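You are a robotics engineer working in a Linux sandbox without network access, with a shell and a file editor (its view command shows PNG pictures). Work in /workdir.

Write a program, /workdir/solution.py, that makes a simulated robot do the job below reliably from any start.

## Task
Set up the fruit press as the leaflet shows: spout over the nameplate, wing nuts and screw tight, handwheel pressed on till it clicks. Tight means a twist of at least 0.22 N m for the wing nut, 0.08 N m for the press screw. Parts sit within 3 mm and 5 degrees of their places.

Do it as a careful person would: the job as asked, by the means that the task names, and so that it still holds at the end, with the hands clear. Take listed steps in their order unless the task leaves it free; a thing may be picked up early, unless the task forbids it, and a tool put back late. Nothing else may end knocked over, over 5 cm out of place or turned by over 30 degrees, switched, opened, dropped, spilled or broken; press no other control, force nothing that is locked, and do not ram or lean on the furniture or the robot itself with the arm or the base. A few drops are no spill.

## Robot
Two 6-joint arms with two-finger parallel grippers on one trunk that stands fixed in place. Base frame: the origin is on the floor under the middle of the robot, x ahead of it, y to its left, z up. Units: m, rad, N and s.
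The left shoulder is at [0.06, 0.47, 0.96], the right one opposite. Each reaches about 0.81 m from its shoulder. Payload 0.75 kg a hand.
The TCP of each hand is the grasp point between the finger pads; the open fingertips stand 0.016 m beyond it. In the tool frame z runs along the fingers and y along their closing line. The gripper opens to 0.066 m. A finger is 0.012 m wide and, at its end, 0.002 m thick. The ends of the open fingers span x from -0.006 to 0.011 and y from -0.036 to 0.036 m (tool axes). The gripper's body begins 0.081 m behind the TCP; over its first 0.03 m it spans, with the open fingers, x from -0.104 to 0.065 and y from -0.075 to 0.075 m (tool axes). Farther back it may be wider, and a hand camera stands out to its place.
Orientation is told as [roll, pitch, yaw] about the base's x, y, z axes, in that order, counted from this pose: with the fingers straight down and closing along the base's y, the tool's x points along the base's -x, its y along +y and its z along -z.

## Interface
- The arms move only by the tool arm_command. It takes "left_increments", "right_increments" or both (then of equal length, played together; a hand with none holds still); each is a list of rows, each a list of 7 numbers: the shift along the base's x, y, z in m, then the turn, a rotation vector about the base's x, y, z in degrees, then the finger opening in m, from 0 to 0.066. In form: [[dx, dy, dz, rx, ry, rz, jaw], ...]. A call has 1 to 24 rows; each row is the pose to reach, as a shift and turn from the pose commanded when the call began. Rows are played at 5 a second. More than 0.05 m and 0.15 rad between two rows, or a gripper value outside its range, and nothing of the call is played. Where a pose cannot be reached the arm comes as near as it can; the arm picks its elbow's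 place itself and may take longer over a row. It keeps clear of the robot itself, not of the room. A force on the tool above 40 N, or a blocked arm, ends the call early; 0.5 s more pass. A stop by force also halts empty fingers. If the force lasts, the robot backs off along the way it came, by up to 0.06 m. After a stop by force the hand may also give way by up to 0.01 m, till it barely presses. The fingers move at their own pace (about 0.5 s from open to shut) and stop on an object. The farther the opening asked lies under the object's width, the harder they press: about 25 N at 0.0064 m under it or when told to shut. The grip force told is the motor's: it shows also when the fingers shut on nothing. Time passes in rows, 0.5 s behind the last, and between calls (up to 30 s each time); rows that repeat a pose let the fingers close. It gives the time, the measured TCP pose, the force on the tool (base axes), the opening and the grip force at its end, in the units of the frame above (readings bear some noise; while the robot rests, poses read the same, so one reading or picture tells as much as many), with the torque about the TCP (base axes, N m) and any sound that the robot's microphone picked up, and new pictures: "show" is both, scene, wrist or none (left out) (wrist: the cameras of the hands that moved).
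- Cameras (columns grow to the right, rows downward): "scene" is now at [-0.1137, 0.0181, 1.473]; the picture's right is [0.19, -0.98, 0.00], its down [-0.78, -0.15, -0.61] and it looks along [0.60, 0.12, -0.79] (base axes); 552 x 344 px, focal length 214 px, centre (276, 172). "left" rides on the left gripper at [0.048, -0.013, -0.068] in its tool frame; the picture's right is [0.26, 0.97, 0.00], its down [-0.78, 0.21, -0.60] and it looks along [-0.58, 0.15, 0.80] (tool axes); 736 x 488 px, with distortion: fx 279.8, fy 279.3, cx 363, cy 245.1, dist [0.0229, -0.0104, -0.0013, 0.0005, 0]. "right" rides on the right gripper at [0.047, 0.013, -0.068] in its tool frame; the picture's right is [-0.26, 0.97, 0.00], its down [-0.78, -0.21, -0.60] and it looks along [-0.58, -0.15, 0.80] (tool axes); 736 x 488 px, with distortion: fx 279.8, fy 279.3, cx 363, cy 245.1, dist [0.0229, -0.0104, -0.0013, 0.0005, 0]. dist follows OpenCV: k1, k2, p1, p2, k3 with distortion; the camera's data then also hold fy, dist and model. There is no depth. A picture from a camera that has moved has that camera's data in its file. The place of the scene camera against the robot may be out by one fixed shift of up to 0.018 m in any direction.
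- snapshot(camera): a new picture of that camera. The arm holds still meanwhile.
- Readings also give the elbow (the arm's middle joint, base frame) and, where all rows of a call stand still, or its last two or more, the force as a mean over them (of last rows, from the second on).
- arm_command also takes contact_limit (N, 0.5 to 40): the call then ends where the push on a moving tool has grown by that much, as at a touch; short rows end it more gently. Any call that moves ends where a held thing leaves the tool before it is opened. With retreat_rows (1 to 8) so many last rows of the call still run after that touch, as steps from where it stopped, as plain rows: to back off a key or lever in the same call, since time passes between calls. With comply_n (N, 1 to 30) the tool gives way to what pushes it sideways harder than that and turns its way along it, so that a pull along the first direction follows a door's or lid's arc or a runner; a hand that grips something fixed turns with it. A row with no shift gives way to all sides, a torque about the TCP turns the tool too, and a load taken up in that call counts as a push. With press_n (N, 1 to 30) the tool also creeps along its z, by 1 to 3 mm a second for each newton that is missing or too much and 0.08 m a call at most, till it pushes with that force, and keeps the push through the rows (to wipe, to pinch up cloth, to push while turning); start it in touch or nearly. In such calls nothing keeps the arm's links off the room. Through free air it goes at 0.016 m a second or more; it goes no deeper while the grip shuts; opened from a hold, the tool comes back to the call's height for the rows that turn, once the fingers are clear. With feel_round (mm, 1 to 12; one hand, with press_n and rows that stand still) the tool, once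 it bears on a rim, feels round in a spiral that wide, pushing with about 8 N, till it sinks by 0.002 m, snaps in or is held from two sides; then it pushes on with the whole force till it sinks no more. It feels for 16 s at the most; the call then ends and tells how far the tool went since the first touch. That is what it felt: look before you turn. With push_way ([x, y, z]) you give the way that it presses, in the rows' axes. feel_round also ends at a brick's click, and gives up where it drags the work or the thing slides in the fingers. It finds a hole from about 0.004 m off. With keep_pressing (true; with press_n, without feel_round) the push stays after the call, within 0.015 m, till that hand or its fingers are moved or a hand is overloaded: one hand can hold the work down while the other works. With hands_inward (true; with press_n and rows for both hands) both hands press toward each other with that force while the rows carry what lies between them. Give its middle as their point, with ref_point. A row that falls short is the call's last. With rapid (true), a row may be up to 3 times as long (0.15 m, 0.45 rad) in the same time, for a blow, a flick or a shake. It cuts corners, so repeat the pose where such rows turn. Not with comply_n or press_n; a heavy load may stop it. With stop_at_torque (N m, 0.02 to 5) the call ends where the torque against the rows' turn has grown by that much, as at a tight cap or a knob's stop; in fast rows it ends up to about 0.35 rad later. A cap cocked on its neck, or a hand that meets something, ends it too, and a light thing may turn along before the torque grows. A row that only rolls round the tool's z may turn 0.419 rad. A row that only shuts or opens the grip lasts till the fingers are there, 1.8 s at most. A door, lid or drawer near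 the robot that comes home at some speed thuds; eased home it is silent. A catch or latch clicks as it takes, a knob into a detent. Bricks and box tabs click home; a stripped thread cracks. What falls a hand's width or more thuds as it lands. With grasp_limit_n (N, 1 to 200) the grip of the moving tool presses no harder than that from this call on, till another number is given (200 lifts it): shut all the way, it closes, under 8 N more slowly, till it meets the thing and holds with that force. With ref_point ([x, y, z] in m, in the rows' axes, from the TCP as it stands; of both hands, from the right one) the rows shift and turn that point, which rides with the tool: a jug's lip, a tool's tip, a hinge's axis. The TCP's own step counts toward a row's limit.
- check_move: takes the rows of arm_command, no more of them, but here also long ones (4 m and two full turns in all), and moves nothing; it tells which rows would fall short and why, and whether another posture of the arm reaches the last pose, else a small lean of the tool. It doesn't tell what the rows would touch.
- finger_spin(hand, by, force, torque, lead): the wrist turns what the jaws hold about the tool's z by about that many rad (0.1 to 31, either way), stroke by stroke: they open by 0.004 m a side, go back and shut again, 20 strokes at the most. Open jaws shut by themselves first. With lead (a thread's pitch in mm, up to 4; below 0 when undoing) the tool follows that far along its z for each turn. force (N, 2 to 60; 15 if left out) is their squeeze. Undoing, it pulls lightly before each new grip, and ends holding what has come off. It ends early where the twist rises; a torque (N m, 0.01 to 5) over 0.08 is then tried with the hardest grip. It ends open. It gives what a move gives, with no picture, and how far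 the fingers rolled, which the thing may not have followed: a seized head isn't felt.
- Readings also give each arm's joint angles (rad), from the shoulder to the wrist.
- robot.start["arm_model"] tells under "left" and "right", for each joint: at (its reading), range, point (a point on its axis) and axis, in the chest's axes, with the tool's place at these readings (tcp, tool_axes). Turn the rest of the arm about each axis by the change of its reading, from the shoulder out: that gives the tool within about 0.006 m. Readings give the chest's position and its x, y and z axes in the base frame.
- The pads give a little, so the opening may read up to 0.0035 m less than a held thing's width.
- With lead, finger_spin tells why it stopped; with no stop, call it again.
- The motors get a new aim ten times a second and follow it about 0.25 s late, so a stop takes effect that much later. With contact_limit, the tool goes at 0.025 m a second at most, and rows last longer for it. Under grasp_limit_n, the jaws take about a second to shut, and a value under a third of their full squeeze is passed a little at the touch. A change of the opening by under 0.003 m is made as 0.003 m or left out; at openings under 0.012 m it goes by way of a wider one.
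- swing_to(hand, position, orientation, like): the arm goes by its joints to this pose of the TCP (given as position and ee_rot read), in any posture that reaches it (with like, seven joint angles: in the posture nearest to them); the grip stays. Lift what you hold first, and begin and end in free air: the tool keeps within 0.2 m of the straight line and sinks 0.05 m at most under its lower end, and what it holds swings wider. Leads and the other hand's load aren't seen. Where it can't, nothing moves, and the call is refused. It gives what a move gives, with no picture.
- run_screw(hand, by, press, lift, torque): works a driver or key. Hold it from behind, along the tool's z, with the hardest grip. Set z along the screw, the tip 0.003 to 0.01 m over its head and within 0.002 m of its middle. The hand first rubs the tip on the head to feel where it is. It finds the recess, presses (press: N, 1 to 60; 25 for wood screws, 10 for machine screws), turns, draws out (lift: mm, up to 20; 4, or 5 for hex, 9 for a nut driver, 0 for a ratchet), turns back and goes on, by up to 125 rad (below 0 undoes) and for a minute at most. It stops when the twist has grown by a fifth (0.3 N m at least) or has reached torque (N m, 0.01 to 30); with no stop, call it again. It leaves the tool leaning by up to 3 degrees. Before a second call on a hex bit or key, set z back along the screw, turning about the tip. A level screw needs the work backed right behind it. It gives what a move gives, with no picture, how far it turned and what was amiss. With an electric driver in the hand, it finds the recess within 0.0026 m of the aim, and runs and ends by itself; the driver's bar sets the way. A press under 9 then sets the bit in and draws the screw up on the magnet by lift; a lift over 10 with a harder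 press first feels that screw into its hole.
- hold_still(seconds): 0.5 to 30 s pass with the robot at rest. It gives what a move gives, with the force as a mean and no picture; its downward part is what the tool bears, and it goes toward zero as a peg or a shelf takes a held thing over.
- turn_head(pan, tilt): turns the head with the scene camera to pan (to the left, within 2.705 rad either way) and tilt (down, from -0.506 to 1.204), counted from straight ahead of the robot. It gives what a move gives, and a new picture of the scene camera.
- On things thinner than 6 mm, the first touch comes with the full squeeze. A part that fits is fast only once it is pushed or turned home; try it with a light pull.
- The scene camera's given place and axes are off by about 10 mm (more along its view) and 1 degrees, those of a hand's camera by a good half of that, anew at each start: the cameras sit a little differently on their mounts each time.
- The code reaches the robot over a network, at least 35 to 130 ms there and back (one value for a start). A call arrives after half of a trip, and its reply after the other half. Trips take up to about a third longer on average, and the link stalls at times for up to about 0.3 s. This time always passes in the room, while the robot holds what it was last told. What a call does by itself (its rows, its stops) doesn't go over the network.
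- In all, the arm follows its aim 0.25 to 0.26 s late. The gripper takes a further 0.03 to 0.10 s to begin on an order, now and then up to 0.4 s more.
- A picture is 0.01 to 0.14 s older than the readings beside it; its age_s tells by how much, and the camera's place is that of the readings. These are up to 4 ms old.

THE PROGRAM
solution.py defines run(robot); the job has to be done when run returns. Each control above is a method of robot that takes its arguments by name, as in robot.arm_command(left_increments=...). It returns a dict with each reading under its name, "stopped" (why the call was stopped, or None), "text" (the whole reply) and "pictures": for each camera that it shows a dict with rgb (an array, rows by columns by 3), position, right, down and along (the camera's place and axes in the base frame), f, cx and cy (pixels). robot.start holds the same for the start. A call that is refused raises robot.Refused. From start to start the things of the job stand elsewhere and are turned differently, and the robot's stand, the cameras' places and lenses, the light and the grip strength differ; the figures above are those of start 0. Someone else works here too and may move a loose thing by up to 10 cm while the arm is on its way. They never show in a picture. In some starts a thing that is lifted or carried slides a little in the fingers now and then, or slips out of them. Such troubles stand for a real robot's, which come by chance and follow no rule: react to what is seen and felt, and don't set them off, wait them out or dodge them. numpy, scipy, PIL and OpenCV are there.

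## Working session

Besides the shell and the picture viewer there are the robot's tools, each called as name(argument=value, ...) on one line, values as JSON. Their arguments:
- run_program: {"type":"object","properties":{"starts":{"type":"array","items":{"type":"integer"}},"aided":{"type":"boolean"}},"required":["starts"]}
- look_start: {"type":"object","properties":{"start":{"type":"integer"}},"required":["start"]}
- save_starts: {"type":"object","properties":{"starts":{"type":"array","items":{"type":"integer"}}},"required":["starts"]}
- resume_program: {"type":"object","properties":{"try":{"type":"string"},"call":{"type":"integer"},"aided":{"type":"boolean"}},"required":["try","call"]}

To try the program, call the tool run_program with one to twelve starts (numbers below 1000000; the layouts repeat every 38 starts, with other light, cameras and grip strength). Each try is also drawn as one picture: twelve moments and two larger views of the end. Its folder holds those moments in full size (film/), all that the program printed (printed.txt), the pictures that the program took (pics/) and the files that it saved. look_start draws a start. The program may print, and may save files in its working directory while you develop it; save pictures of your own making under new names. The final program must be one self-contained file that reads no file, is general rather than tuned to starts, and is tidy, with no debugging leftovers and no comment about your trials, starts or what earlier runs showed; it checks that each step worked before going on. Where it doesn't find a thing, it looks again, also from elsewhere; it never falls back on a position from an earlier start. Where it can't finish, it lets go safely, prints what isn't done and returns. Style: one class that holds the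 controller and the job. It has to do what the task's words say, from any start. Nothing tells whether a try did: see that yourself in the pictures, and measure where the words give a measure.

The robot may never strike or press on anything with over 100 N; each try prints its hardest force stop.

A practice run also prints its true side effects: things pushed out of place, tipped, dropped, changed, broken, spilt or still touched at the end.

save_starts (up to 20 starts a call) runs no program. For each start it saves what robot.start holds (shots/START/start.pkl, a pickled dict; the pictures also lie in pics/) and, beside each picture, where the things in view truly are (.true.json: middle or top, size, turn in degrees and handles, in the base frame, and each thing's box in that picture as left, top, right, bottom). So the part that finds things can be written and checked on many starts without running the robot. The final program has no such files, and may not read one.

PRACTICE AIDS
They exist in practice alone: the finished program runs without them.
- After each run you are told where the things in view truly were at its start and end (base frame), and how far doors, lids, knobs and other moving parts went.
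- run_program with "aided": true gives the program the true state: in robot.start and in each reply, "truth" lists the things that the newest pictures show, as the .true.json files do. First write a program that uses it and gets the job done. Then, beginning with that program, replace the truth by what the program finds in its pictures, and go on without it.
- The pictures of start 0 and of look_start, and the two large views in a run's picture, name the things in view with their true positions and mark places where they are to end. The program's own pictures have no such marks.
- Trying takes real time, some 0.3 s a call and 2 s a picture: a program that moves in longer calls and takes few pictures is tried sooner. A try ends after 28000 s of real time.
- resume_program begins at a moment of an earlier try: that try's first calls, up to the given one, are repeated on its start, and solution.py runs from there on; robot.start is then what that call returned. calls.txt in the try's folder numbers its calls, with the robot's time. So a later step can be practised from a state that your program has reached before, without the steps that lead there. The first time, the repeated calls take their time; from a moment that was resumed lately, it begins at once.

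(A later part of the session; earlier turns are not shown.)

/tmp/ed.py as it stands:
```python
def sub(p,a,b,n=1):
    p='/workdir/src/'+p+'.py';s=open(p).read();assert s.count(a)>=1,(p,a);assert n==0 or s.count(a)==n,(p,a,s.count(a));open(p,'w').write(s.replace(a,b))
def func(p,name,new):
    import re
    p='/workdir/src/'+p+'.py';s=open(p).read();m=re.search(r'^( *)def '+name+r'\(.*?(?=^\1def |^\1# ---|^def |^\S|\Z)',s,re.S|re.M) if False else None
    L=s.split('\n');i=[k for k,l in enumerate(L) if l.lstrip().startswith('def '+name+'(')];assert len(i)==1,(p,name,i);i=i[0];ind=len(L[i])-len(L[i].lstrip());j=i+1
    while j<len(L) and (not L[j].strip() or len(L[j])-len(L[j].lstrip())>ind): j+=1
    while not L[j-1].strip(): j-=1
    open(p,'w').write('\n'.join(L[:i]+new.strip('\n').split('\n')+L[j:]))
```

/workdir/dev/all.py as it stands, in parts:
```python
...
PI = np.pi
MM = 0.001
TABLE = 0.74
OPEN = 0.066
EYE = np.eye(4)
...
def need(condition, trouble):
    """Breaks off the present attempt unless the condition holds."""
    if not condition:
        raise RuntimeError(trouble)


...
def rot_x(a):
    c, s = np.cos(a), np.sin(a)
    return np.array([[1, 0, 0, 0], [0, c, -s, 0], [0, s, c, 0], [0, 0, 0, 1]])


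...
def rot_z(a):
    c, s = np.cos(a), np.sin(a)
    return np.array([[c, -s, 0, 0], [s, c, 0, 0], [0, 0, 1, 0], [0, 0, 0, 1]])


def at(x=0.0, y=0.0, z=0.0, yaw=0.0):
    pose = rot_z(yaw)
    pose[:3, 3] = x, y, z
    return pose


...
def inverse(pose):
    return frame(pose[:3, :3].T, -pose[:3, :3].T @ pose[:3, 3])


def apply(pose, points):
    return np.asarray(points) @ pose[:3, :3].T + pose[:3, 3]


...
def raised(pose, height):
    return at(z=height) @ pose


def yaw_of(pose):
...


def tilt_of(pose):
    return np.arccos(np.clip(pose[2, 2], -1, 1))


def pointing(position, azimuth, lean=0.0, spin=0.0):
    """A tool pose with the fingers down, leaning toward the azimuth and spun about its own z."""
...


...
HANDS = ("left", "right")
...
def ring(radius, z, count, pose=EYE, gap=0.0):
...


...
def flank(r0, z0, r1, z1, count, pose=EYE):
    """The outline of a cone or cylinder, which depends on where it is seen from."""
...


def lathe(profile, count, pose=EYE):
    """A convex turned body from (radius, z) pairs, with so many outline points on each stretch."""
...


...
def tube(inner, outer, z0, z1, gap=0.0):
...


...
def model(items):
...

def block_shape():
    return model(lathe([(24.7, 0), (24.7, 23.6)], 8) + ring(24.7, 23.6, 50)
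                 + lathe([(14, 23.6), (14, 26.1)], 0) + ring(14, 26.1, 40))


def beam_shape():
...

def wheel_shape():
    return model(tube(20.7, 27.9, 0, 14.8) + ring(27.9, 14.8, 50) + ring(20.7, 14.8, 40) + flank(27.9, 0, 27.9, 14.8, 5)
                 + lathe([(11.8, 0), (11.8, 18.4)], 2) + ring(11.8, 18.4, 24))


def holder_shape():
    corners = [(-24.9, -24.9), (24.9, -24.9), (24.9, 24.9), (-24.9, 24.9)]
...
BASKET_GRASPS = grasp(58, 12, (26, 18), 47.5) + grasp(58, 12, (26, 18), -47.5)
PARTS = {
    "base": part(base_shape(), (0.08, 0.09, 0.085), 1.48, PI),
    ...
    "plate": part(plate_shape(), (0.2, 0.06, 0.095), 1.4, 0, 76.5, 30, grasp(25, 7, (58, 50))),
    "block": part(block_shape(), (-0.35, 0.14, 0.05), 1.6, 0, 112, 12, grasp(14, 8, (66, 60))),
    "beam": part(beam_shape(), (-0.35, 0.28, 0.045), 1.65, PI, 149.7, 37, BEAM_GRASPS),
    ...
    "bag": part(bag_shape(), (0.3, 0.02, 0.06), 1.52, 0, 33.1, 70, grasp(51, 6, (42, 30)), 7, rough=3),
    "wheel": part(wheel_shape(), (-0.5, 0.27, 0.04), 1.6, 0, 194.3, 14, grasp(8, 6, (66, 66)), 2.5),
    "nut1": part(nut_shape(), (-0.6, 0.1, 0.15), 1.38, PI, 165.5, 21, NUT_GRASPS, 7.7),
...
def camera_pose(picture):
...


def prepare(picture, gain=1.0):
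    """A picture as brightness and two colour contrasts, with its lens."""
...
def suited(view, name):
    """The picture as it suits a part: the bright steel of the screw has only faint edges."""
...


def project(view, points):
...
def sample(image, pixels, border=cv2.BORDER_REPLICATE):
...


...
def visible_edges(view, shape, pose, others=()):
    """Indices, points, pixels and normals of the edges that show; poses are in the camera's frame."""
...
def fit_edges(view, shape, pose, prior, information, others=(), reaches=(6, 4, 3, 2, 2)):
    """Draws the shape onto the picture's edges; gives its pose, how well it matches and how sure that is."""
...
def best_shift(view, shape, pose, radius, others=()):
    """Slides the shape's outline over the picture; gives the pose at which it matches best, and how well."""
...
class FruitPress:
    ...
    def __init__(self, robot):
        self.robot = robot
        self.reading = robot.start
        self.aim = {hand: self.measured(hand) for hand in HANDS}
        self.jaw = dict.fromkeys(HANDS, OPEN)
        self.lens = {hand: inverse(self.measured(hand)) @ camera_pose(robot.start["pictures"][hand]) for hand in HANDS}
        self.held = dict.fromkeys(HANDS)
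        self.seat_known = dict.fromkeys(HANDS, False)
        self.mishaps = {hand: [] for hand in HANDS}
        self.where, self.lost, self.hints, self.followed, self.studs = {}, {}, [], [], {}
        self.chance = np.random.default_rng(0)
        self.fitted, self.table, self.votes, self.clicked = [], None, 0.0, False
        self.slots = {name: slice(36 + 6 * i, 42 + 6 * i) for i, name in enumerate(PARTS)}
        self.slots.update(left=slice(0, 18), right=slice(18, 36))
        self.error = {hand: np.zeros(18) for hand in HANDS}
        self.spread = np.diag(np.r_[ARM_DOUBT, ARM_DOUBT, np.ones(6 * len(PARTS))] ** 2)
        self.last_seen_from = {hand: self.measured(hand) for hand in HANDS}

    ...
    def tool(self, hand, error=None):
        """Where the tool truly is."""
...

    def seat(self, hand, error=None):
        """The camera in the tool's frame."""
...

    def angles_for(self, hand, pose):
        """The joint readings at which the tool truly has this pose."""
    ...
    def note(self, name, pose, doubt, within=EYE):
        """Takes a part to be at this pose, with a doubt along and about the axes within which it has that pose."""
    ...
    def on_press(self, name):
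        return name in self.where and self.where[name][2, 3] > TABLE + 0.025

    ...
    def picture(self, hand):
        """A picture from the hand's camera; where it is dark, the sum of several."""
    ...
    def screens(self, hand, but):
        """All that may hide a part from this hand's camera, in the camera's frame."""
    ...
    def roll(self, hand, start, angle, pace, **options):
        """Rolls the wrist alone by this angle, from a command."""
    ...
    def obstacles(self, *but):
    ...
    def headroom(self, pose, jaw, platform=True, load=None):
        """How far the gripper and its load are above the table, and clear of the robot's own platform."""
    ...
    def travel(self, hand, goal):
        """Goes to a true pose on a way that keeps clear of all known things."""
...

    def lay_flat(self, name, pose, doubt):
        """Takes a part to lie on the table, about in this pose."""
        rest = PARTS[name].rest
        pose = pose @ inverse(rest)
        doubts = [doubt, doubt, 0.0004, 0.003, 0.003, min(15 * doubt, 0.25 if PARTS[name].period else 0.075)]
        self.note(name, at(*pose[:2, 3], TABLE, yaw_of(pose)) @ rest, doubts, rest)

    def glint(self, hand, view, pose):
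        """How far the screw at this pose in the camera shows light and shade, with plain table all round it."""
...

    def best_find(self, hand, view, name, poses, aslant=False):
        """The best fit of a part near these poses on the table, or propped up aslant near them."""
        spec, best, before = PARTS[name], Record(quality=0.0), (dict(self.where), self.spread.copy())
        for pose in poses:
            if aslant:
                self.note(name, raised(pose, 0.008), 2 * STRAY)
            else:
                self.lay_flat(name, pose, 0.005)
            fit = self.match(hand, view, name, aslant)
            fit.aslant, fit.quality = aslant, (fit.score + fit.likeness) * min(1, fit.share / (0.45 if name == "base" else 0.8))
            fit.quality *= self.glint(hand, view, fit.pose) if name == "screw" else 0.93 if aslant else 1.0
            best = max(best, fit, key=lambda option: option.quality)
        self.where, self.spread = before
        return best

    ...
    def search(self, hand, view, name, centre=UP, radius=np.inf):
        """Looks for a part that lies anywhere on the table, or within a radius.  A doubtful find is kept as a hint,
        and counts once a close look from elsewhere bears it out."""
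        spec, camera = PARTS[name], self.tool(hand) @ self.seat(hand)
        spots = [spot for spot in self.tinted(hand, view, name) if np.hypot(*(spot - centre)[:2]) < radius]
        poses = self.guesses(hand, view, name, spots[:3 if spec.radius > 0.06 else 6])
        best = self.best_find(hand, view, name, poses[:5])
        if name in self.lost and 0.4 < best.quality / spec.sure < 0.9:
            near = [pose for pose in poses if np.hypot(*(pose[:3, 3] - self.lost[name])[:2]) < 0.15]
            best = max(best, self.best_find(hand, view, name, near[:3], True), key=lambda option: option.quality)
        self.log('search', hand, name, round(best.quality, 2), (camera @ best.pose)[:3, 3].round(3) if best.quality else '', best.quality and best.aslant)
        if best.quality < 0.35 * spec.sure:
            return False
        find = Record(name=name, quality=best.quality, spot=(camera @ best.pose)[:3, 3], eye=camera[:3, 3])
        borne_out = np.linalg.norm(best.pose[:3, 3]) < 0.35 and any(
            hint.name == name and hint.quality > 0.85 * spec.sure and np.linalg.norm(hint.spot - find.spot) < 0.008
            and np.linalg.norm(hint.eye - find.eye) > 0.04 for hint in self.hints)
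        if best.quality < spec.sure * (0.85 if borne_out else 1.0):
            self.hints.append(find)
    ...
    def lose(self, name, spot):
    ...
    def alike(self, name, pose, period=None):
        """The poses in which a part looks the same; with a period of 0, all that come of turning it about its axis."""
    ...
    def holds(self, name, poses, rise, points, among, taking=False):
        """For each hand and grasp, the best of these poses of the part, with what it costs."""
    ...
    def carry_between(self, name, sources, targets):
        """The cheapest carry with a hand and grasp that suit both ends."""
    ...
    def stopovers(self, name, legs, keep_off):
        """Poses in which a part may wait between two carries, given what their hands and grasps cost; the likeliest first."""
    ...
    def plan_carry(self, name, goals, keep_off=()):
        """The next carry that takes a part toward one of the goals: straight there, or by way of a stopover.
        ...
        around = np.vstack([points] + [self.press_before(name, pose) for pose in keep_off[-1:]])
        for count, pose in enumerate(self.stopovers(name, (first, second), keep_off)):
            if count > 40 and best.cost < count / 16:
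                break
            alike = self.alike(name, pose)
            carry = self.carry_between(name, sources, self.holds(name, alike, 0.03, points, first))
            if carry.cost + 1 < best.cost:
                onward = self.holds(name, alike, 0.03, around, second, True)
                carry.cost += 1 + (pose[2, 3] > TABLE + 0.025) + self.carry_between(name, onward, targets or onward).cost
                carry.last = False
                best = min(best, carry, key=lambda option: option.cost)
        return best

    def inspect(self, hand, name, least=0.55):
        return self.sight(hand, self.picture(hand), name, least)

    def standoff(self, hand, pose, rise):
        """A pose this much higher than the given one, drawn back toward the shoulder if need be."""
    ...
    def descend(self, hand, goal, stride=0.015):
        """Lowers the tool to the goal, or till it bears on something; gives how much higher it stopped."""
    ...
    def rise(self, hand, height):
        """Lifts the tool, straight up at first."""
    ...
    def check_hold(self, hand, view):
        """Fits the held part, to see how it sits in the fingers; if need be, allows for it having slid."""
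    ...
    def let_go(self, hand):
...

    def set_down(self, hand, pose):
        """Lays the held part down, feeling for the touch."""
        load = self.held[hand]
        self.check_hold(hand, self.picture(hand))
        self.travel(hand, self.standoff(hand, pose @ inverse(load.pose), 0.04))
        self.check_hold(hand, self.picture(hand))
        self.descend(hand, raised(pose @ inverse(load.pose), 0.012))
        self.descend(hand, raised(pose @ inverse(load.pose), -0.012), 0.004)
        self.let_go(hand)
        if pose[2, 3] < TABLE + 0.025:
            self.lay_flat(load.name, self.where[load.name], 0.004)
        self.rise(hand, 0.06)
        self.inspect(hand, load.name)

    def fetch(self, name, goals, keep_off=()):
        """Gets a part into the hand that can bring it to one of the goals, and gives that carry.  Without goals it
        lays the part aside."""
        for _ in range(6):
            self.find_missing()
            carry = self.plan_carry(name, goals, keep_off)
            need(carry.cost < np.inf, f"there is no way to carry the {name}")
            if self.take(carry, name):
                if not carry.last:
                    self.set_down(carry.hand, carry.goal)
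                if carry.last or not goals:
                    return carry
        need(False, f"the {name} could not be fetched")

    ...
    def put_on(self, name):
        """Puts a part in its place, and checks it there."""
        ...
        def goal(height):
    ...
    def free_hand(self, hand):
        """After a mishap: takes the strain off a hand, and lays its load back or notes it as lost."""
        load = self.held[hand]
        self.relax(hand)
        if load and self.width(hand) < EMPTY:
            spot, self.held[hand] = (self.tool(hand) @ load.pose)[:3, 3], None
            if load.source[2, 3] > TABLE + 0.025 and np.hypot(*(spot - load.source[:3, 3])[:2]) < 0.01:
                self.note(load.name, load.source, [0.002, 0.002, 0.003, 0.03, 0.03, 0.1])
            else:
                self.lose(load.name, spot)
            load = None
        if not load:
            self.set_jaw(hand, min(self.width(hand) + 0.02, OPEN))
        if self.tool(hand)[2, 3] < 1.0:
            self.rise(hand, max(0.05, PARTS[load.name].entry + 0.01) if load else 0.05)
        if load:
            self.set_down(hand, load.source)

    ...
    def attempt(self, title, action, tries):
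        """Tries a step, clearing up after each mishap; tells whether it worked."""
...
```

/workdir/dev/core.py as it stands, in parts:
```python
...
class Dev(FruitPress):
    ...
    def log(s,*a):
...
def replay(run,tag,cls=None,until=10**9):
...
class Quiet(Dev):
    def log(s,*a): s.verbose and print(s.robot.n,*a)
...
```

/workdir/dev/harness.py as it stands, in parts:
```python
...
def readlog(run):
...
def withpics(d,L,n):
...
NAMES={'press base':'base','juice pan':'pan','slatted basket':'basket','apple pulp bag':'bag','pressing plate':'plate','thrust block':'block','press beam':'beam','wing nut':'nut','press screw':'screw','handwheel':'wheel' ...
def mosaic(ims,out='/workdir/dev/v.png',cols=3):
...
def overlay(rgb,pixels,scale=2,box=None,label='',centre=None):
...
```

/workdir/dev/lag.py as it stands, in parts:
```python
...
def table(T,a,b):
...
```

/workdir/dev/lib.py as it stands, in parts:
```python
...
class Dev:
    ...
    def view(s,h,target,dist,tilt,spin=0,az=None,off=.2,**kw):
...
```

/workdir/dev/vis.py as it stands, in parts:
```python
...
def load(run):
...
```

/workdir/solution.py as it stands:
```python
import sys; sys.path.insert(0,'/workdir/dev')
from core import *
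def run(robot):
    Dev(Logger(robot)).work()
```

View /workdir/dev/v.png

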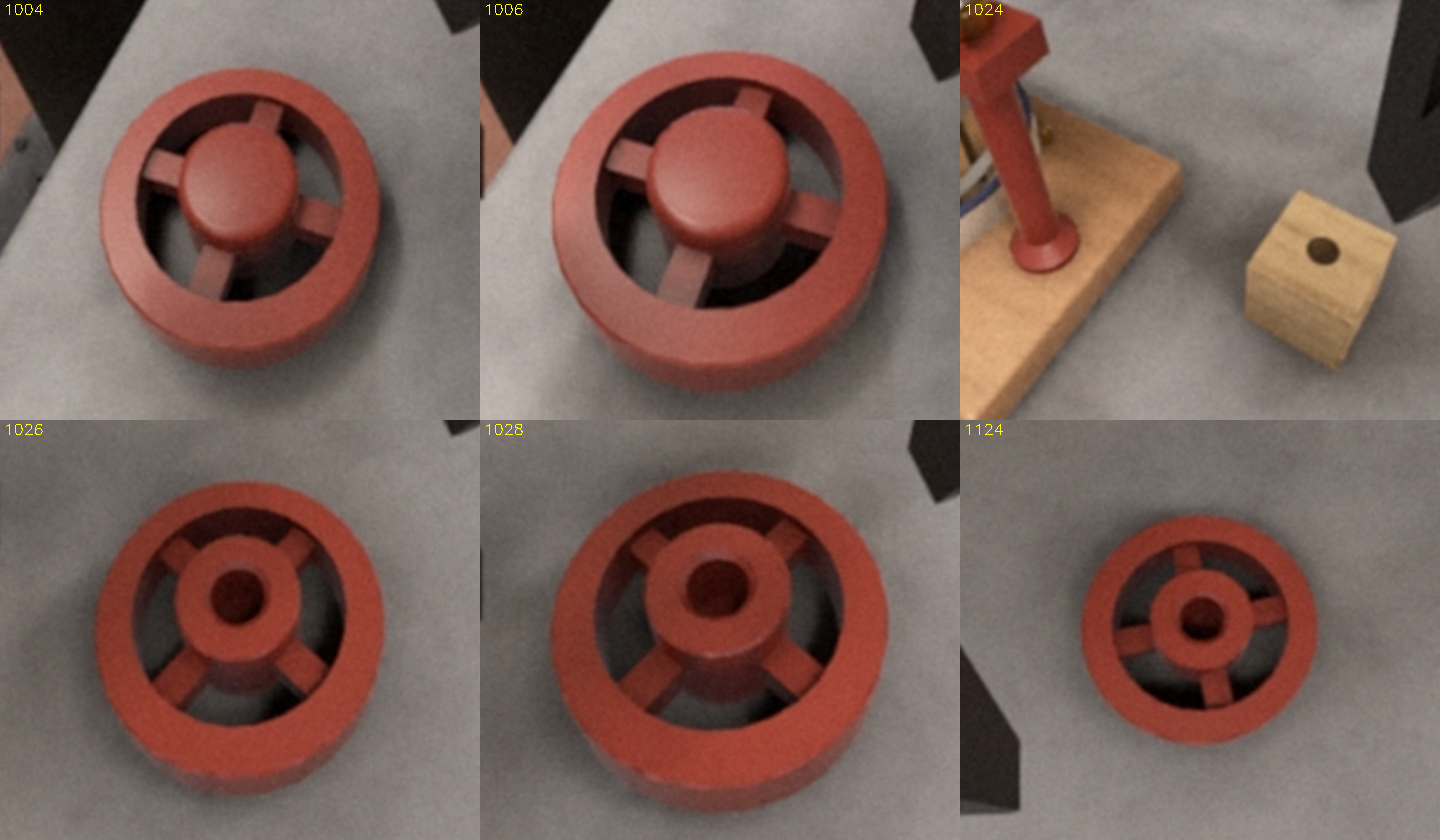

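```bash
cd /workdir/dev; cat slips.py; ls ../runs | cut -c1-3 | uniq -c | tail -22; cat > drops.py <<'E'
from harness import *
import glob,sys,os
for d in sorted(glob.glob('/workdir/runs/0[2-9]*')):
    if not os.path.exists(d+'/log.pkl'): continue
    try: _,L=readlog(os.path.basename(d))
    except Exception as e: continue
    for n,(name,kw,r) in enumerate(L):
        if 'left the tool' in r['text']:
            h='left' if 'left hand' in r['text'] else 'right'
            lines=[l.split() for l in open(d+'/dev.txt')] if os.path.exists(d+'/dev.txt') else []
            base=int(open(d+'/base_n').read()) if os.path.exists(d+'/base_n') else 0
            plans=[l for l in lines if len(l)>2 and l[1]=='PLAN' and l[0].isdigit() and int(l[0])<=n]
            part=plans[-1][2] if plans else '?'
            after=None
            for m in range(n+1,min(n+40,len(L))):
                if L[m][0]=='snapshot':
                    ts=[t for t in L[m][2].get('truth') or [] if NAMES.get(t['name'])==part.rstrip('12')]
                    if ts: after=[(t['centre'],t['tilt']) for t in ts];break
            print(os.path.basename(d),n,part,h,np.round(r[h+'_position'],2),r.get('heard'),after)
E
python3 drops.py
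```

```text
from core import *
tot=0
for d in sorted(glob.glob('/workdir/runs/0[345]*_start*')):
    run=d.split('/')[-1]
    if run[:3]<sys.argv[1] or not os.path.exists(d+'/dev.txt'): continue
    txt=open(d+'/dev.txt').read();tot+=txt.count('PLAN')>3
    if 'left the tool' not in txt: continue
    d,L=readlog(run)
    for n in range(len(L)):
        if 'left the tool' in L[n][2]['text']:
            h='left' if 'left hand' in str(L[n][2]['stopped']) else 'right';m=n-1
            while h+'_position' not in L[m][2]: m-=1
            p0=np.array(L[m][2][h+'_position']);T=L[m][2].get('truth') or []
            if not T: print(run,n,'no truth');continue
            t0=min(T,key=lambda t:np.linalg.norm(t['centre']-p0)-.04*(t['name'] in('juice pan','slatted basket') and t['centre'][2]>.78))
            k=min(n+3,len(L)-1);t1=[t for t in L[k][2].get('truth') or [] if t['name']==t0['name']];t1=min(t1,key=lambda t:np.linalg.norm(np.array(t['centre'])-t0['centre'])) if t1 else None
            print(run,n,t0['name'],'row',L[n][2]['stopped'].split()[3],'z',L[n][2][h+'_position'][2],'from',t0['centre'],'to',t1 and (t1['centre'],t1['tilt']))
print(tot,'runs')
      1 021
      1 022
      1 023
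      1 024
      1 025
      1 026
      1 027
      1 028
      1 029
      1 030
      1 031
      1 032
      3 033
     12 034
      4 035
      1 036
      6 037
     12 038
     12 039
      4 040
     12 041
     12 042
033_start10 124 screw left [ 0.36 -0.07  0.82] None [([0.506, -0.306, 0.751], 79)]
033_start24 66 beam right [ 0.54 -0.07  0.83] None [([0.424, -0.41, 0.752], 0)]
035_start117 579 nut2 left [0.39 0.05 0.97] None [([0.384, -0.141, 0.916], 0), ([0.381, 0.059, 0.923], 0)]
037_start115 726 screw right [ 0.37 -0.2   0.92] None [([0.343, -0.197, 0.751], 79)]
037_start118 242 pan left [0.52 0.31 0.82] None [([0.564, 0.334, 0.752], 0)]
037_start132 243 basket right [ 0.4  -0.46  0.97] thud [([0.423, -0.471, 0.775], 0)]
038_start160 156 basket right [ 0.5  -0.22  1.01] thud [([0.558, -0.189, 0.775], 0)]
038_start160 291 block left [0.31 0.15 0.96] thud [([0.283, 0.172, 0.753], 0)]
038_start161 138 pan left [0.5  0.45 0.8 ] None [([0.49, 0.365, 0.752], 0)]
038_start161 158 pan left [0.5  0.45 0.8 ] None [([0.483, 0.369, 0.752], 0)]
038_start161 452 nut1 left [0.37 0.17 0.79] None [([0.372, 0.159, 0.75], 0), ([0.44, -0.252, 0.75], 0)]
038_start162 66 screw right [ 0.5  -0.13  0.84] None [([0.487, -0.128, 0.751], 79)]
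038_start162 218 pan left [0.57 0.41 0.9 ] None [([0.588, 0.453, 0.758], 4)]
038_start165 641 nut2 right [ 0.39 -0.14  0.92] None [([0.385, 0.04, 0.916], 0), ([0.398, -0.159, 0.916], 0)]
039_start198 711 screw right [ 0.43 -0.5   0.79] None [([0.407, -0.499, 0.751], 79)]
039_start200 438 beam left [0.5  0.25 0.91] thud [([0.509, 0.302, 0.752], 0)]
041_start247 783 screw right [ 0.39 -0.37  0.85] None [([0.458, -0.516, 0.751], 79)]
041_start249 924 wheel right [ 0.44 -0.37  0.92] thud [([0.478, -0.351, 0.75], 180)]
041_start249 972 wheel right [0.36 0.02 0.96] None [([0.666, 0.164, 0.768], 90)]
041_start251 350 pan left [0.57 0.29 0.8 ] None [([0.61, 0.32, 0.752], 0)]
041_start251 542 pan left [0.61 0.23 0.86] None None
041_start253 821 screw right [ 0.28 -0.41  0.8 ] None [([0.315, -0.41, 0.751], 79)]
041_start253 1001 wheel right [ 0.26 -0.28  0.79] None [([0.267, -0.276, 0.75], 0)]
041_start256 718 nut2 right [ 0.51 -0.23  0.91] thud [([0.52, -0.278, 0.75], 0), ([0.353, 0.036, 0.916], 0)]
042_start258 240 bag right [ 0.57 -0.26  0.86] None [([0.589, -0.328, 0.77], 0)]
042_start263 889 wheel right [ 0.37 -0.1   0.99] thud [([0.368, -0.146, 0.75], 0)]
042_start283 241 bag right [ 0.45 -0.36  0.83] None [([0.445, -0.366, 0.77], 0)]
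042_start283 378 beam left [0.33 0.57 0.79] None [([0.327, 0.57, 0.752], 0)]
042_start283 1014 wheel right [ 0.32 -0.17  0.98] thud [([0.431, -0.384, 0.75], 180)]
042_start283 1138 wheel right [ 0.46 -0.37  0.79] None [([0.454, -0.377, 0.75], 180)]
042_start283 1234 wheel right [0.33 0.03 0.94] None [([0.351, -0.027, 0.921], 40)]
042_start283 1237 wheel right [0.34 0.03 0.97] None [([0.353, -0.027, 0.92], 39)]
```

```bash
cd /workdir/dev; python3 - <<'E'
from core import *
import json,glob
for f in glob.glob('/workdir/shots/*/pics/*scene*.true.json')[:1]+glob.glob('/workdir/start0/pics/*.true.json')[:1]:
    J=json.load(open(f));J=J if isinstance(J,list) else J.get('things',J)
    for t in J: print({k:t[k] for k in t if k in('name','size')})
d,L=readlog('042_start283')
FL=at(z=.02)@rot_x(PI)
def shp(z0,z1,hub,bore,r=27.9,ri=20.7):
    return model(tube(ri, r, z0, z1) + ring(r, z1, 50) + ring(ri, z1, 40) + ring(r, z0, 50) + ring(ri, z0, 40)+ flank(r, z0, r, z1, 5)
                 + lathe([(11.8, 0), (11.8, 18.4)], 2) + ring(11.8, 18.4, 24)+ring(hub,0,24)+ring(bore,0,40))
ims=[]
for n,rest in ((1006,EYE),(1004,EYE),(1026,FL),(1028,FL),(1082,FL),(1124,FL)):
    p=withpics(d,L,n)['pictures']['right'];v=prepare(p);cam=camera_pose(p)
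    t=[t for t in L[n][2]['truth'] if t['name']=='handwheel'][0]
    pr=inverse(cam)@at(*t['centre'][:2],TABLE)@rest
    best=None
    for z0 in (3,4,5,6):
      for bore in (5.,) :
        S=shp(z0,14.8,11.8,bore);st=best_shift(v,S,pr,70)[0]
        f=fit_edges(v,S,st,st,np.diag(np.array([.01,.01,.01,.05,.05,.01])**-2.),(),(10,8,6,4,3,2,2))
        print(n,z0,bore,round(f.score,3),f.count,round(f.likeness,2),end=' | ')
        if z0==5: ims.append(overlay(v.rgb.astype(np.uint8),visible_edges(v,S,f.pose)[2],2.4,(480,420),str(n)))
    print()
mosaic(ims)
E
```

```text
{'name': 'press base', 'size': [0.26, 0.16, 0.186]}
{'name': 'juice pan', 'size': [0.14, 0.17, 0.024]}
{'name': 'slatted basket', 'size': [0.102, 0.102, 0.07]}
{'name': 'apple pulp bag', 'size': [0.08, 0.08, 0.06]}
{'name': 'pressing plate', 'size': [0.083, 0.083, 0.046]}
{'name': 'thrust block', 'size': [0.05, 0.05, 0.026]}
{'name': 'press beam', 'size': [0.236, 0.032, 0.024]}
{'name': 'wing nut', 'size': [0.041, 0.018, 0.02]}
{'name': 'wing nut', 'size': [0.041, 0.018, 0.02]}
{'name': 'press screw', 'size': [0.025, 0.029, 0.067]}
{'name': 'handwheel', 'size': [0.054, 0.054, 0.02]}
{'name': 'screw holder', 'size': [0.05, 0.05, 0.05]}
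1006 3 5.0 0.368 176 0.52 | 1006 4 5.0 0.385 176 0.52 | 1006 5 5.0 0.411 176 0.54 | 1006 6 5.0 0.425 177 0.55 | 
1004 3 5.0 0.862 184 0.78 | 1004 4 5.0 0.837 184 0.78 | 1004 5 5.0 0.804 184 0.78 | 1004 6 5.0 0.785 184 0.77 | 
1026 3 5.0 0.808 226 0.83 | 1026 4 5.0 0.81 226 0.82 | 1026 5 5.0 0.733 227 0.82 | 1026 6 5.0 0.648 225 0.8 | 
1028 3 5.0 0.779 218 0.82 | 1028 4 5.0 0.843 217 0.81 | 1028 5 5.0 0.727 220 0.8 | 1028 6 5.0 0.562 219 0.73 | 
1082 3 5.0 0.781 206 0.84 | 1082 4 5.0 0.868 206 0.85 | 1082 5 5.0 0.875 206 0.85 | 1082 6 5.0 0.851 207 0.84 | 
1124 3 5.0 0.83 224 0.83 | 1124 4 5.0 0.822 228 0.83 | 1124 5 5.0 0.819 228 0.83 | 1124 6 5.0 0.807 227 0.83 | 
```

View /workdir/dev/v.png

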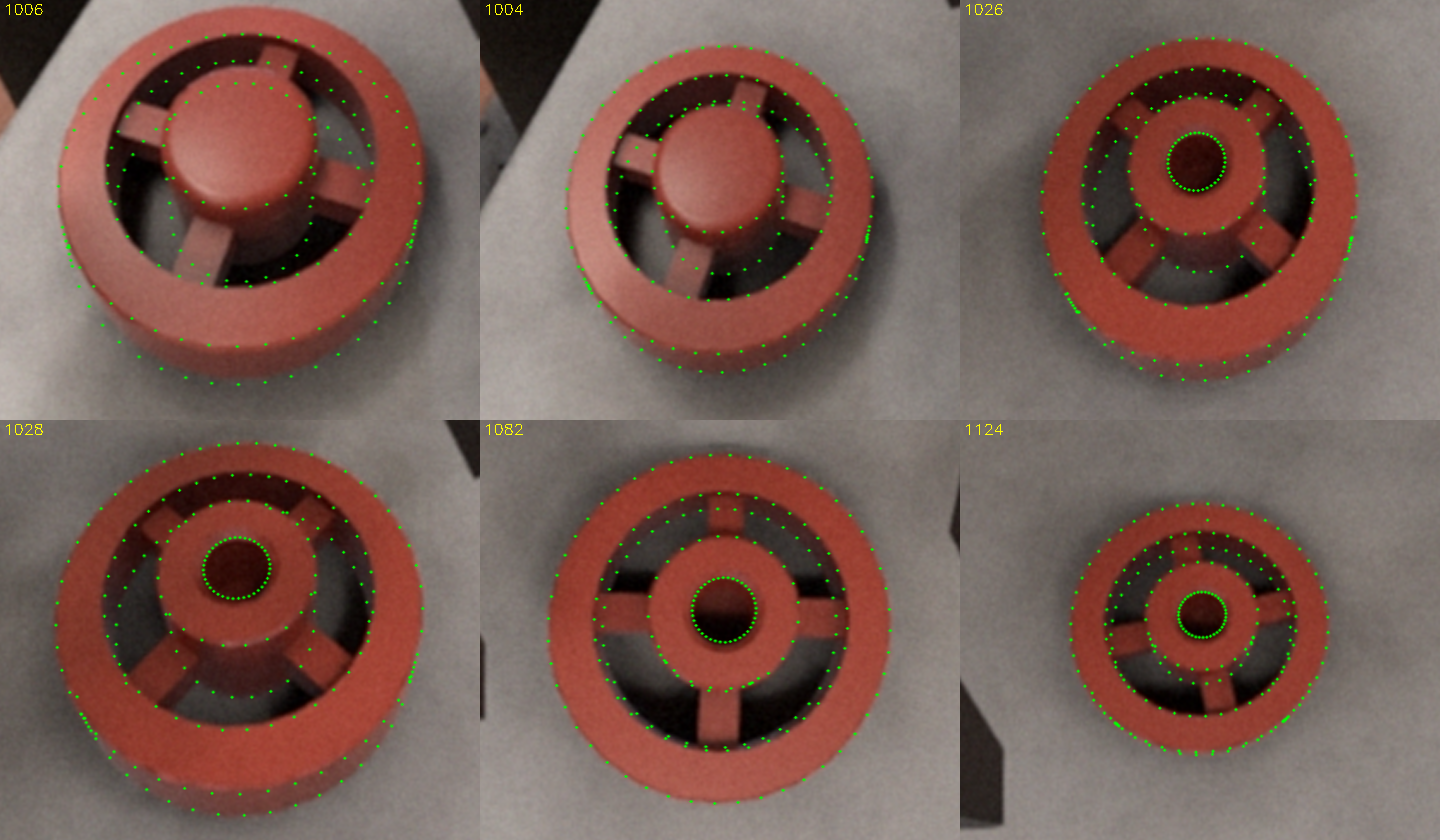

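```bash
cd /workdir; grep -n "TABLE + 0.025\|\.rest\b" src/*.py | cut -c1-170; python3 - <<'E'
import sys; sys.path.insert(0,'/workdir/dev')
from ed import *
func('b_parts','block_shape','''
def block_shape():
    return model(lathe([(24.7, 0), (24.7, 23.6)], 8) + ring(24.7, 23.6, 50) + ring(24.7, 0, 30) + ring(5.3, 0, 20)
                 + lathe([(14, 23.6), (14, 26.1)], 0) + ring(14, 26.1, 40))
''')
func('b_parts','wheel_shape','''
def wheel_shape():
    items = tube(20.7, 27.9, 3.8, 14.8) + ring(27.9, 14.8, 50) + ring(20.7, 14.8, 40) + flank(27.9, 3.8, 27.9, 14.8, 5)
    items += lathe([(11.8, 0), (11.8, 18.4)], 2) + lathe([(11.8, 18.4), (9, 20)], 0) + ring(11.8, 18.4, 24)
    return model(items + ring(27.9, 3.8, 24) + ring(20.7, 3.8, 12) + ring(11.8, 0, 12) + ring(5, 0, 24))
''')
func('b_parts','grasp','''
def grasp(height, past, openings, side=0.0, turn=0.0, skew=0.0, drawback=0.0, rest=EYE, leans=range(-48, 67, 6)):
    """A way to hold a part, at all leans of the tool.  The spot held lies at this height and so far to the side, and
    the tips go past it; there is an opening to take and one to let go.  With a skew the part turns into line as the
    fingers shut.  A drawback keeps the grasp for want of a better one."""
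    spot = apply(rest @ rot_z(turn), np.array([0, side, height]) * MM)
    return [Record(opening=openings[0] * MM, release=openings[1] * MM, drawback=drawback, lean=abs(lean), skewed=bool(skew),
                   **{key: inverse(rest) @ pointing(spot, turn + angle, lean) @ at(-0.001, 0, (past - 17) * MM)
                      for key, angle in (("pose", skew), ("hold", 0.0))})
            for lean in np.radians(leans)]


def righting(height, past, openings):
    """Ways to hold a toppled part along its x axis, from all round."""
    return [way for turn in (PI / 2, -PI / 2) for way in grasp(height, past, openings, 0, turn, 0, 5.0, EYE, range(-180, 180, 6))]


def tipped(shape, tilt):
    """How a shape lies on a table at the origin when it is tipped so far about its x axis."""
    corners = apply(rot_x(tilt), shape.corners)
    return at(0, -(corners[:, 1].min() + corners[:, 1].max()) / 2, -corners[:, 2].min()) @ rot_x(tilt)
''')
func('b_parts','part','''
def part(shape, tint, sure, period=0.0, seat=0.0, entry=0.0, grasps=(), proud=0.0, rough=1, rest=EYE, falls=()):
    """The tint is brightness, redness and yellowness beside the table; a fit of the sure quality leaves no doubt.
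    A part looks the same after a turn by its period (0: after any).  Its seat is its height on the press, its entry
    the way down to that, and it may stay so proud when let go.  Its rest is how it lies on a table at the origin;
    after a fall it may be tipped by one of some angles."""
    flat = apply(rest, shape.corners)[:, :2]
    flat = flat[ConvexHull(flat).vertices]
    rim = np.vstack([np.linspace(a, b, int(np.linalg.norm(b - a) / 0.015) + 1, False)
                     for a, b in zip(flat, np.roll(flat, -1, 0))])
    return Record(shape=shape, tint=np.array(tint), sure=sure, period=period, seat=seat * MM, entry=entry * MM,
                  grasps=grasps, proud=proud * MM, rough=rough, rest=rest, area=ConvexHull(flat).volume,
                  radius=np.linalg.norm(flat, axis=1).max(), height=apply(rest, shape.corners)[:, 2].max(),
                  footprint=apply(inverse(rest), np.c_[rim, np.zeros(len(rim))]),
                  falls=[tipped(shape, tilt) for tilt in np.radians(falls)])


def aloft(name, pose):
    """Whether a part at this pose is clear of the table."""
    return apply(pose, PARTS[name].shape.corners)[:, 2].min() > TABLE + 0.02


def nearest_rest(name, pose):
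    return min([PARTS[name].rest] + PARTS[name].falls, key=lambda rest: abs(tilt_of(rest) - tilt_of(pose)))


def toppled(name, pose):
    return nearest_rest(name, pose) is not PARTS[name].rest
''')
sub('b_parts','''    "block": part(block_shape(), (-0.35, 0.14, 0.05), 1.6, 0, 112, 12, grasp(14, 8, (66, 60))),''',
'''    "block": part(block_shape(), (-0.35, 0.14, 0.05), 1.6, 0, 112, 12, BLOCK_GRASPS, falls=(90, 180)),''')
sub('b_parts','''grasp(8, 6, (66, 66)), 2.5),''','''WHEEL_GRASPS, 2.5, falls=(90, 180)),''')
sub('b_parts','''PARTS = {''','''BLOCK_GRASPS = grasp(14, 8, (66, 60)) + righting(12, 6, (66, 66))
WHEEL_GRASPS = grasp(8, 6, (66, 66)) + righting(9.5, 6, (66, 66))
PARTS = {''')
sub('e_ctl','''name in self.where and self.where[name][2, 3] > TABLE + 0.025''','''name in self.where and aloft(name, self.where[name])''')
sub('g_job','''load.source[2, 3] > TABLE + 0.025 and''','''aloft(load.name, load.source) and''')
sub('f_skill','''(pose[2, 3] > TABLE + 0.025)''','''aloft(name, pose)''')
func('e_find','guesses','''
    def guesses(self, hand, view, name, spots, rest):
        """Poses in this rest on the table, near these spots, in which a part matches the picture; the best first."""
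        spec, camera, found = PARTS[name], self.tool(hand) @ self.seat(hand), []
        fingers, blurred = self.screens(hand, name)[:1], Record(**vars(view))
        blurred.grain = cv2.GaussianBlur(suited(view, name).grain, (0, 0), 0.6 + 10 * spec.radius)
        period = max(spec.period, 0.01) if abs(rest[2, 2]) > 0.99 else 2 * PI
        for spot in spots:
            slide = int((0.012 + 0.35 * spec.radius) * view.focal[0] / np.linalg.norm(spot - camera[:3, 3]))
            tried = [best_shift(blurred, spec.shape, inverse(camera) @ at(*spot[:2], TABLE, yaw) @ rest, slide, fingers)
                     for yaw in np.arange(0, period, min(0.012 / spec.radius, 0.3))]
            for pose, match in sorted(tried, key=lambda option: -option[1])[:2]:
                flat = camera @ pose @ inverse(rest)
                ray = flat[:3, 3] - camera[:3, 3]
                found.append((match, at(*camera[:3, 3] + ray * (TABLE - camera[2, 3]) / ray[2], yaw_of(flat)) @ rest))
        return [pose for match, pose in sorted(found, key=lambda option: -option[0])]
''')
func('e_find','lay_flat','''
    def lay_flat(self, name, pose, doubt):
        """Takes a part to lie on the table, about in this pose."""
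        rest = nearest_rest(name, pose)
        pose = pose @ inverse(rest)
        turn = min(15 * doubt + 0.1 * (abs(rest[2, 2]) < 0.99 and name != "screw"), 0.25 if PARTS[name].period or abs(rest[2, 2]) < 0.99 else 0.075)
        self.note(name, at(*pose[:2, 3], TABLE, yaw_of(pose)) @ rest, [doubt, doubt, 0.0004, 0.003, 0.003, turn], rest)
''')
sub('e_find','''        turn = min(15 * doubt + 0.1 * (abs(rest[2, 2]) < 0.99 and name != "screw"), 0.25 if PARTS[name].period or abs(rest[2, 2]) < 0.99 else 0.075)
''','''        turn = min(15 * doubt, 0.25 if PARTS[name].period or abs(rest[2, 2]) < 0.99 else 0.075)
''')
sub('e_find','''    def best_find(''','''    def bore_shows(self, view, pose):
        """Whether the underside of a part at this pose in the camera shows the dark hole in its middle."""
        angle = np.arange(12) * PI / 6
        points = np.array([np.c_[radius * np.cos(angle), radius * np.sin(angle), 0 * angle] for radius in (0.002, 0.0085)])
        middle, around = np.median(sample(view.tones, project(view, apply(pose, points)))[..., 0], 1)
        return middle < 0.7 * around

    def best_find(''')
sub('e_find','''            best = max(best, fit, key=lambda option: option.quality)
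        self.where''','''            if pose[2, 2] < -0.99:
                fit.quality *= 1.2 if self.bore_shows(view, fit.pose) else 0.5
            best = max(best, fit, key=lambda option: option.quality)
        self.where''')
sub('e_find','''spots[:3 if spec.radius > 0.06 else 6])
        best = self.best_find(hand, view, name, poses[:5])
''','''spots[:3 if spec.radius > 0.06 else 6], spec.rest)
        fallen = [pose for rest in spec.falls * (name in self.lost) for pose in self.guesses(hand, view, name, spots[:3], rest)[:3]]
        best = self.best_find(hand, view, name, poses[:5] + fallen)
''')
sub('f_skill','''    def inspect(self''','''    def plan_righting(self, name, keep_off):
        """The carry that turns a toppled part as far upright as the table lets the hand lean; let go just above the
        table, it tips on from there."""
        spec, pose, points = PARTS[name], self.where[name], self.obstacles(name)
        every = list(itertools.product(HANDS, range(len(spec.grasps))))
        sources = self.holds(name, self.alike(name, pose, None if pose[2, 2] < -0.95 else 2 * PI), 0.03, points, every, True)
        best = Record(cost=np.inf)
        for spot in itertools.islice(self.stopovers(name, [{key: hold.cost for key, hold in sources.items()}], keep_off), 8 * bool(sources)):
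            for tilt in np.radians([18, 48, 72, 90]):
                poses = [spot @ at(z=0.008, yaw=yaw) @ tipped(spec.shape, tilt) for yaw in np.arange(12) * PI / 6]
                carry = self.carry_between(name, sources, self.holds(name, poses, 0.03, points, sources))
                carry.cost, carry.last = carry.cost + 3 * tilt**2, False
                best = min(best, carry, key=lambda option: option.cost)
        return best

    def inspect(self''')
func('f_skill','set_down','''
    def set_down(self, hand, pose):
        """Lays the held part down, feeling for the touch; one that is to tip over is let go at the pose, and sought anew."""
        load = self.held[hand]
        tipping = abs(tilt_of(pose) - tilt_of(PARTS[load.name].rest)) > 0.3 and bool(PARTS[load.name].falls)
        self.check_hold(hand, self.picture(hand))
        self.travel(hand, self.standoff(hand, pose @ inverse(load.pose), 0.04))
        self.check_hold(hand, self.picture(hand))
        self.descend(hand, raised(pose @ inverse(load.pose), 0.012))
        self.descend(hand, raised(pose @ inverse(load.pose), 0.0 if tipping else -0.012), 0.004)
        self.let_go(hand)
        if tipping:
            self.lose(load.name, pose[:3, 3])
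        elif not aloft(load.name, pose):
            self.lay_flat(load.name, self.where[load.name], 0.004)
        self.rise(hand, 0.06)
        if not tipping:
            self.inspect(hand, load.name)
''')
sub('f_skill','''            carry = self.plan_carry(name, goals, keep_off)
            need''','''            carry = self.plan_righting(name, keep_off) if toppled(name, self.where[name]) else self.plan_carry(name, goals, keep_off)
            need''')
E
python3 dev/build.py /tmp/sol_test.py; grep -n "guesses" src/*.py dev/*.py | grep -v all.py
```

```text
src/e_ctl.py:80:        return name in self.where and self.where[name][2, 3] > TABLE + 0.025
src/e_find.py:36:            tried = [best_shift(blurred, spec.shape, inverse(camera) @ at(*spot[:2], TABLE, yaw) @ spec.rest, slide, fingers)
src/e_find.py:39:                flat = camera @ pose @ inverse(spec.rest)
src/e_find.py:41:                found.append((match, at(*camera[:3, 3] + ray * (TABLE - camera[2, 3]) / ray[2], yaw_of(flat)) @ spec.rest))
src/e_find.py:46:        rest = PARTS[name].rest
src/f_skill.py:58:            rims = spots[:, None] + apply(rot_z(yaw) @ spec.rest, np.vstack([spec.footprint, inner]))[:, :2]
src/f_skill.py:78:            yield at(x, y, TABLE, yaw) @ PARTS[name].rest
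src/f_skill.py:106:                carry.cost += 1 + (pose[2, 3] > TABLE + 0.025) + self.carry_between(name, onward, targets or onward).cost
src/f_skill.py:217:        if pose[2, 3] < TABLE + 0.025:
src/g_job.py:235:            if load.source[2, 3] > TABLE + 0.025 and np.hypot(*(spot - load.source[:3, 3])[:2]) < 0.01:
/tmp/sol_test.py 2114 lines; longest 141
src/e_find.py:29:    def guesses(self, hand, view, name, spots, rest):
src/e_find.py:103:        poses = self.guesses(hand, view, name, spots[:3 if spec.radius > 0.06 else 6], spec.rest)
src/e_find.py:104:        fallen = [pose for rest in spec.falls * (name in self.lost) for pose in self.guesses(hand, view, name, spots[:3], rest)[:3]]
dev/t12.py:13:            for pose in s.guesses(hand,view,name,[h.spot+[0,-.03,0]])[:4]:
dev/t13.py:31:            for pose in s.guesses(h,w,'screw',spots)[:5]:
```

```bash
cd /workdir; python3 - <<'E'
import sys; sys.path.insert(0,'/workdir/dev')
from ed import *
sub('e_find','''        poses = self.guesses(hand, view, name, spots[:3 if spec.radius > 0.06 else 6], spec.rest)
        fallen = [pose for rest in spec.falls * (name in self.lost) for pose in self.guesses(hand, view, name, spots[:3], rest)[:3]]
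        best = self.best_find(hand, view, name, poses[:5] + fallen)
''','''        poses = self.guesses(hand, view, name, spots[:3 if spec.radius > 0.06 else 6], spec.rest)
        fallen = [self.guesses(hand, view, name, spots[:3], rest)[:3] for rest in spec.falls if name in self.lost]
        best = self.best_find(hand, view, name, sum(fallen, poses[:5]))
''')
sub('e_find','''            near = [pose for pose in poses if np.hypot(*(pose[:3, 3] - self.lost[name])[:2]) < 0.15]
            best = max(best, self.best_find(hand, view, name, near[:3], True), key=lambda option: option.quality)
''','''            near = [pose for pose in poses if np.hypot(*(pose[:3, 3] - self.lost[name])[:2]) < 0.15][:3]
            near += [pose for some in fallen if near for pose in some[:1]]
            best = max(best, self.best_find(hand, view, name, near, True), key=lambda option: option.quality)
''')
sub('e_find','''best.quality and best.aslant)''','''best.quality and (best.aslant, np.degrees(tilt_of(camera @ best.pose)).round()))''')
sub('f_skill','''        best = Record(cost=np.inf)
        for spot in itertools.islice(self.stopovers(name, [{key: hold.cost for key, hold in sources.items()}], keep_off), 8 * bool(sources)):
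''','''        need(sources, f"there is no way to take the toppled {name}")
        spots = self.stopovers(name, [{key: hold.cost for key, hold in sources.items()}], keep_off)
        best = Record(cost=np.inf)
        for spot in itertools.islice((spot for spot in spots if not aloft(name, spot)), 8):
''')
E
cd dev; cat > t40.py <<'E'
"wheel and block fits with the new models, and the search after the flips"
from core import *
class Q(Quiet):
    def log(s,*a):
        if s.verbose and (a[0] in('search','PLAN','TROUBLE') or any(isinstance(x,str) and x in ('wheel','block') for x in a)): print(s.robot.n,*a)
    def plan_righting(s,name,*a):
        t=time.time();c=super().plan_righting(name,*a)
        print('RIGHT',c.cost,c.hand,'source tool',c.source[:3,3],(c.source@c.way.pose)[:3,2],s.angles_for(c.hand,c.source@c.way.pose),'goal',c.goal[:3,3],np.degrees(tilt_of(c.goal)),(c.goal@c.way.pose)[:3,2],s.angles_for(c.hand,c.goal@c.way.pose),s.headroom(c.source@c.way.pose,OPEN),s.headroom(c.goal@c.way.pose,OPEN),time.time()-t);return c
for run,tag,step_ in eval(sys.argv[1]):
    s=replay(run,tag,Q);s.__dict__.setdefault('followed',[]);s.__dict__.setdefault('chance',np.random.default_rng(0))
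    print('=====',run)
    try: s.attempt('put',lambda:s.put_on(step_),3)
    except End: pass
E
python3 t40.py "[('042_start283','screwt','wheel')]" 2>&1 | head -30 | cut -c1-400 & python3 t40.py "[('041_start249','screwt','wheel')]" 2>&1 | head -24 | cut -c1-400 > /tmp/b.txt; wait; cat /tmp/b.txt
```

```text
===== 042_start283
994 PLAN wheel right last 0.71 lean 12.0 drawback 0.0 1.3 s
998 sight right wheel 0.01 150 0.1 False [0. 0. 0.]
998 search right wheel 1.42 [ 0.261 -0.261  0.739] (False, np.float64(0.0))
1000 search right wheel 0.79 [ 0.261 -0.262  0.74 ] (False, np.float64(0.0))
1002 sight right block 0.81 33 0.3 True [ 0.2 -0.  -0.2]
1002 search right wheel 1.75 [ 0.261 -0.261  0.74 ] (False, np.float64(0.0))
1002 PLAN wheel right last 0.74 lean 12.0 drawback 0.0 1.5 s
1004 sight right wheel 0.91 151 0.7 True [-0.1  0.8 -0.3]
1006 sight right wheel 0.93 149 0.6 True [-0.1  0.2 -0.3]
1013 hold wheel 0.89 140 [ 0.4 -0.   0.2  0.6 -0.1 -0. ] w 0.0536
put: the arm was stopped on its way
1014 TROUBLE put the arm was stopped on its way
1024 sight right block 0.54 13 0.4 False [0. 0. 0.]
1024 search right wheel 2.0 [ 0.431 -0.386  0.76 ] (False, np.float64(180.0))
RIGHT 17.031520340859394 right source tool [ 0.4312 -0.3866  0.7599] [-0.5961 -0.3038 -0.7432] [ 0.2679  0.9453  1.2701 -0.0553  1.65   -0.2189] goal [ 0.4989 -0.3682  0.7734] 72.0 [ 0.      0.9135 -0.4067] [-0.2016  0.8771  1.6331  1.2437  1.3388 -2.5741] 0.004401010294215579 0.005793720584184703 2.130957841873169
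1026 sight right wheel 0.78 142 1.4 True [ 0.4 -0.  -1. ]
1028 sight right wheel 0.79 137 1.7 True [ 0.4 -0.3 -1.6]
DIVERGED at 1036 arm_command snapshot
===== 041_start249
910 PLAN wheel right last 0.6 lean 12.0 drawback 0.0 1.1 s
914 sight right wheel 0.91 151 1.2 True [-1.2  0.7  0.1]
916 sight right wheel 0.88 150 0.3 True [0.  0.1 0.1]
923 hold wheel 0.88 135 [-0.  -0.3  0.8 -0.1 -0.2 -0. ] w 0.0542
put: the arm was stopped on its way
924 TROUBLE put the arm was stopped on its way
934 search right wheel 1.89 [ 0.481 -0.346  0.76 ] (False, np.float64(180.0))
RIGHT 16.961068239715264 right source tool [ 0.481  -0.3462  0.7599] [-0.1805  0.7886 -0.5878] [-0.0866  0.884   1.5645  0.8927  1.3046 -2.4108] goal [ 0.3881 -0.4693  0.7734] 72.0 [-0.809   0.     -0.5878] [ 0.0058  0.8919  1.4275 -0.0384  1.7944  0.0453] -0.00041585990620562896 0.005425332474110034 2.23740291595459
936 sight right wheel 0.79 140 0.3 True [ 0.   0.1 -0.3]
938 sight right wheel 0.83 135 0.4 True [0.2 0.  0.1]
DIVERGED at 945 arm_command snapshot
```

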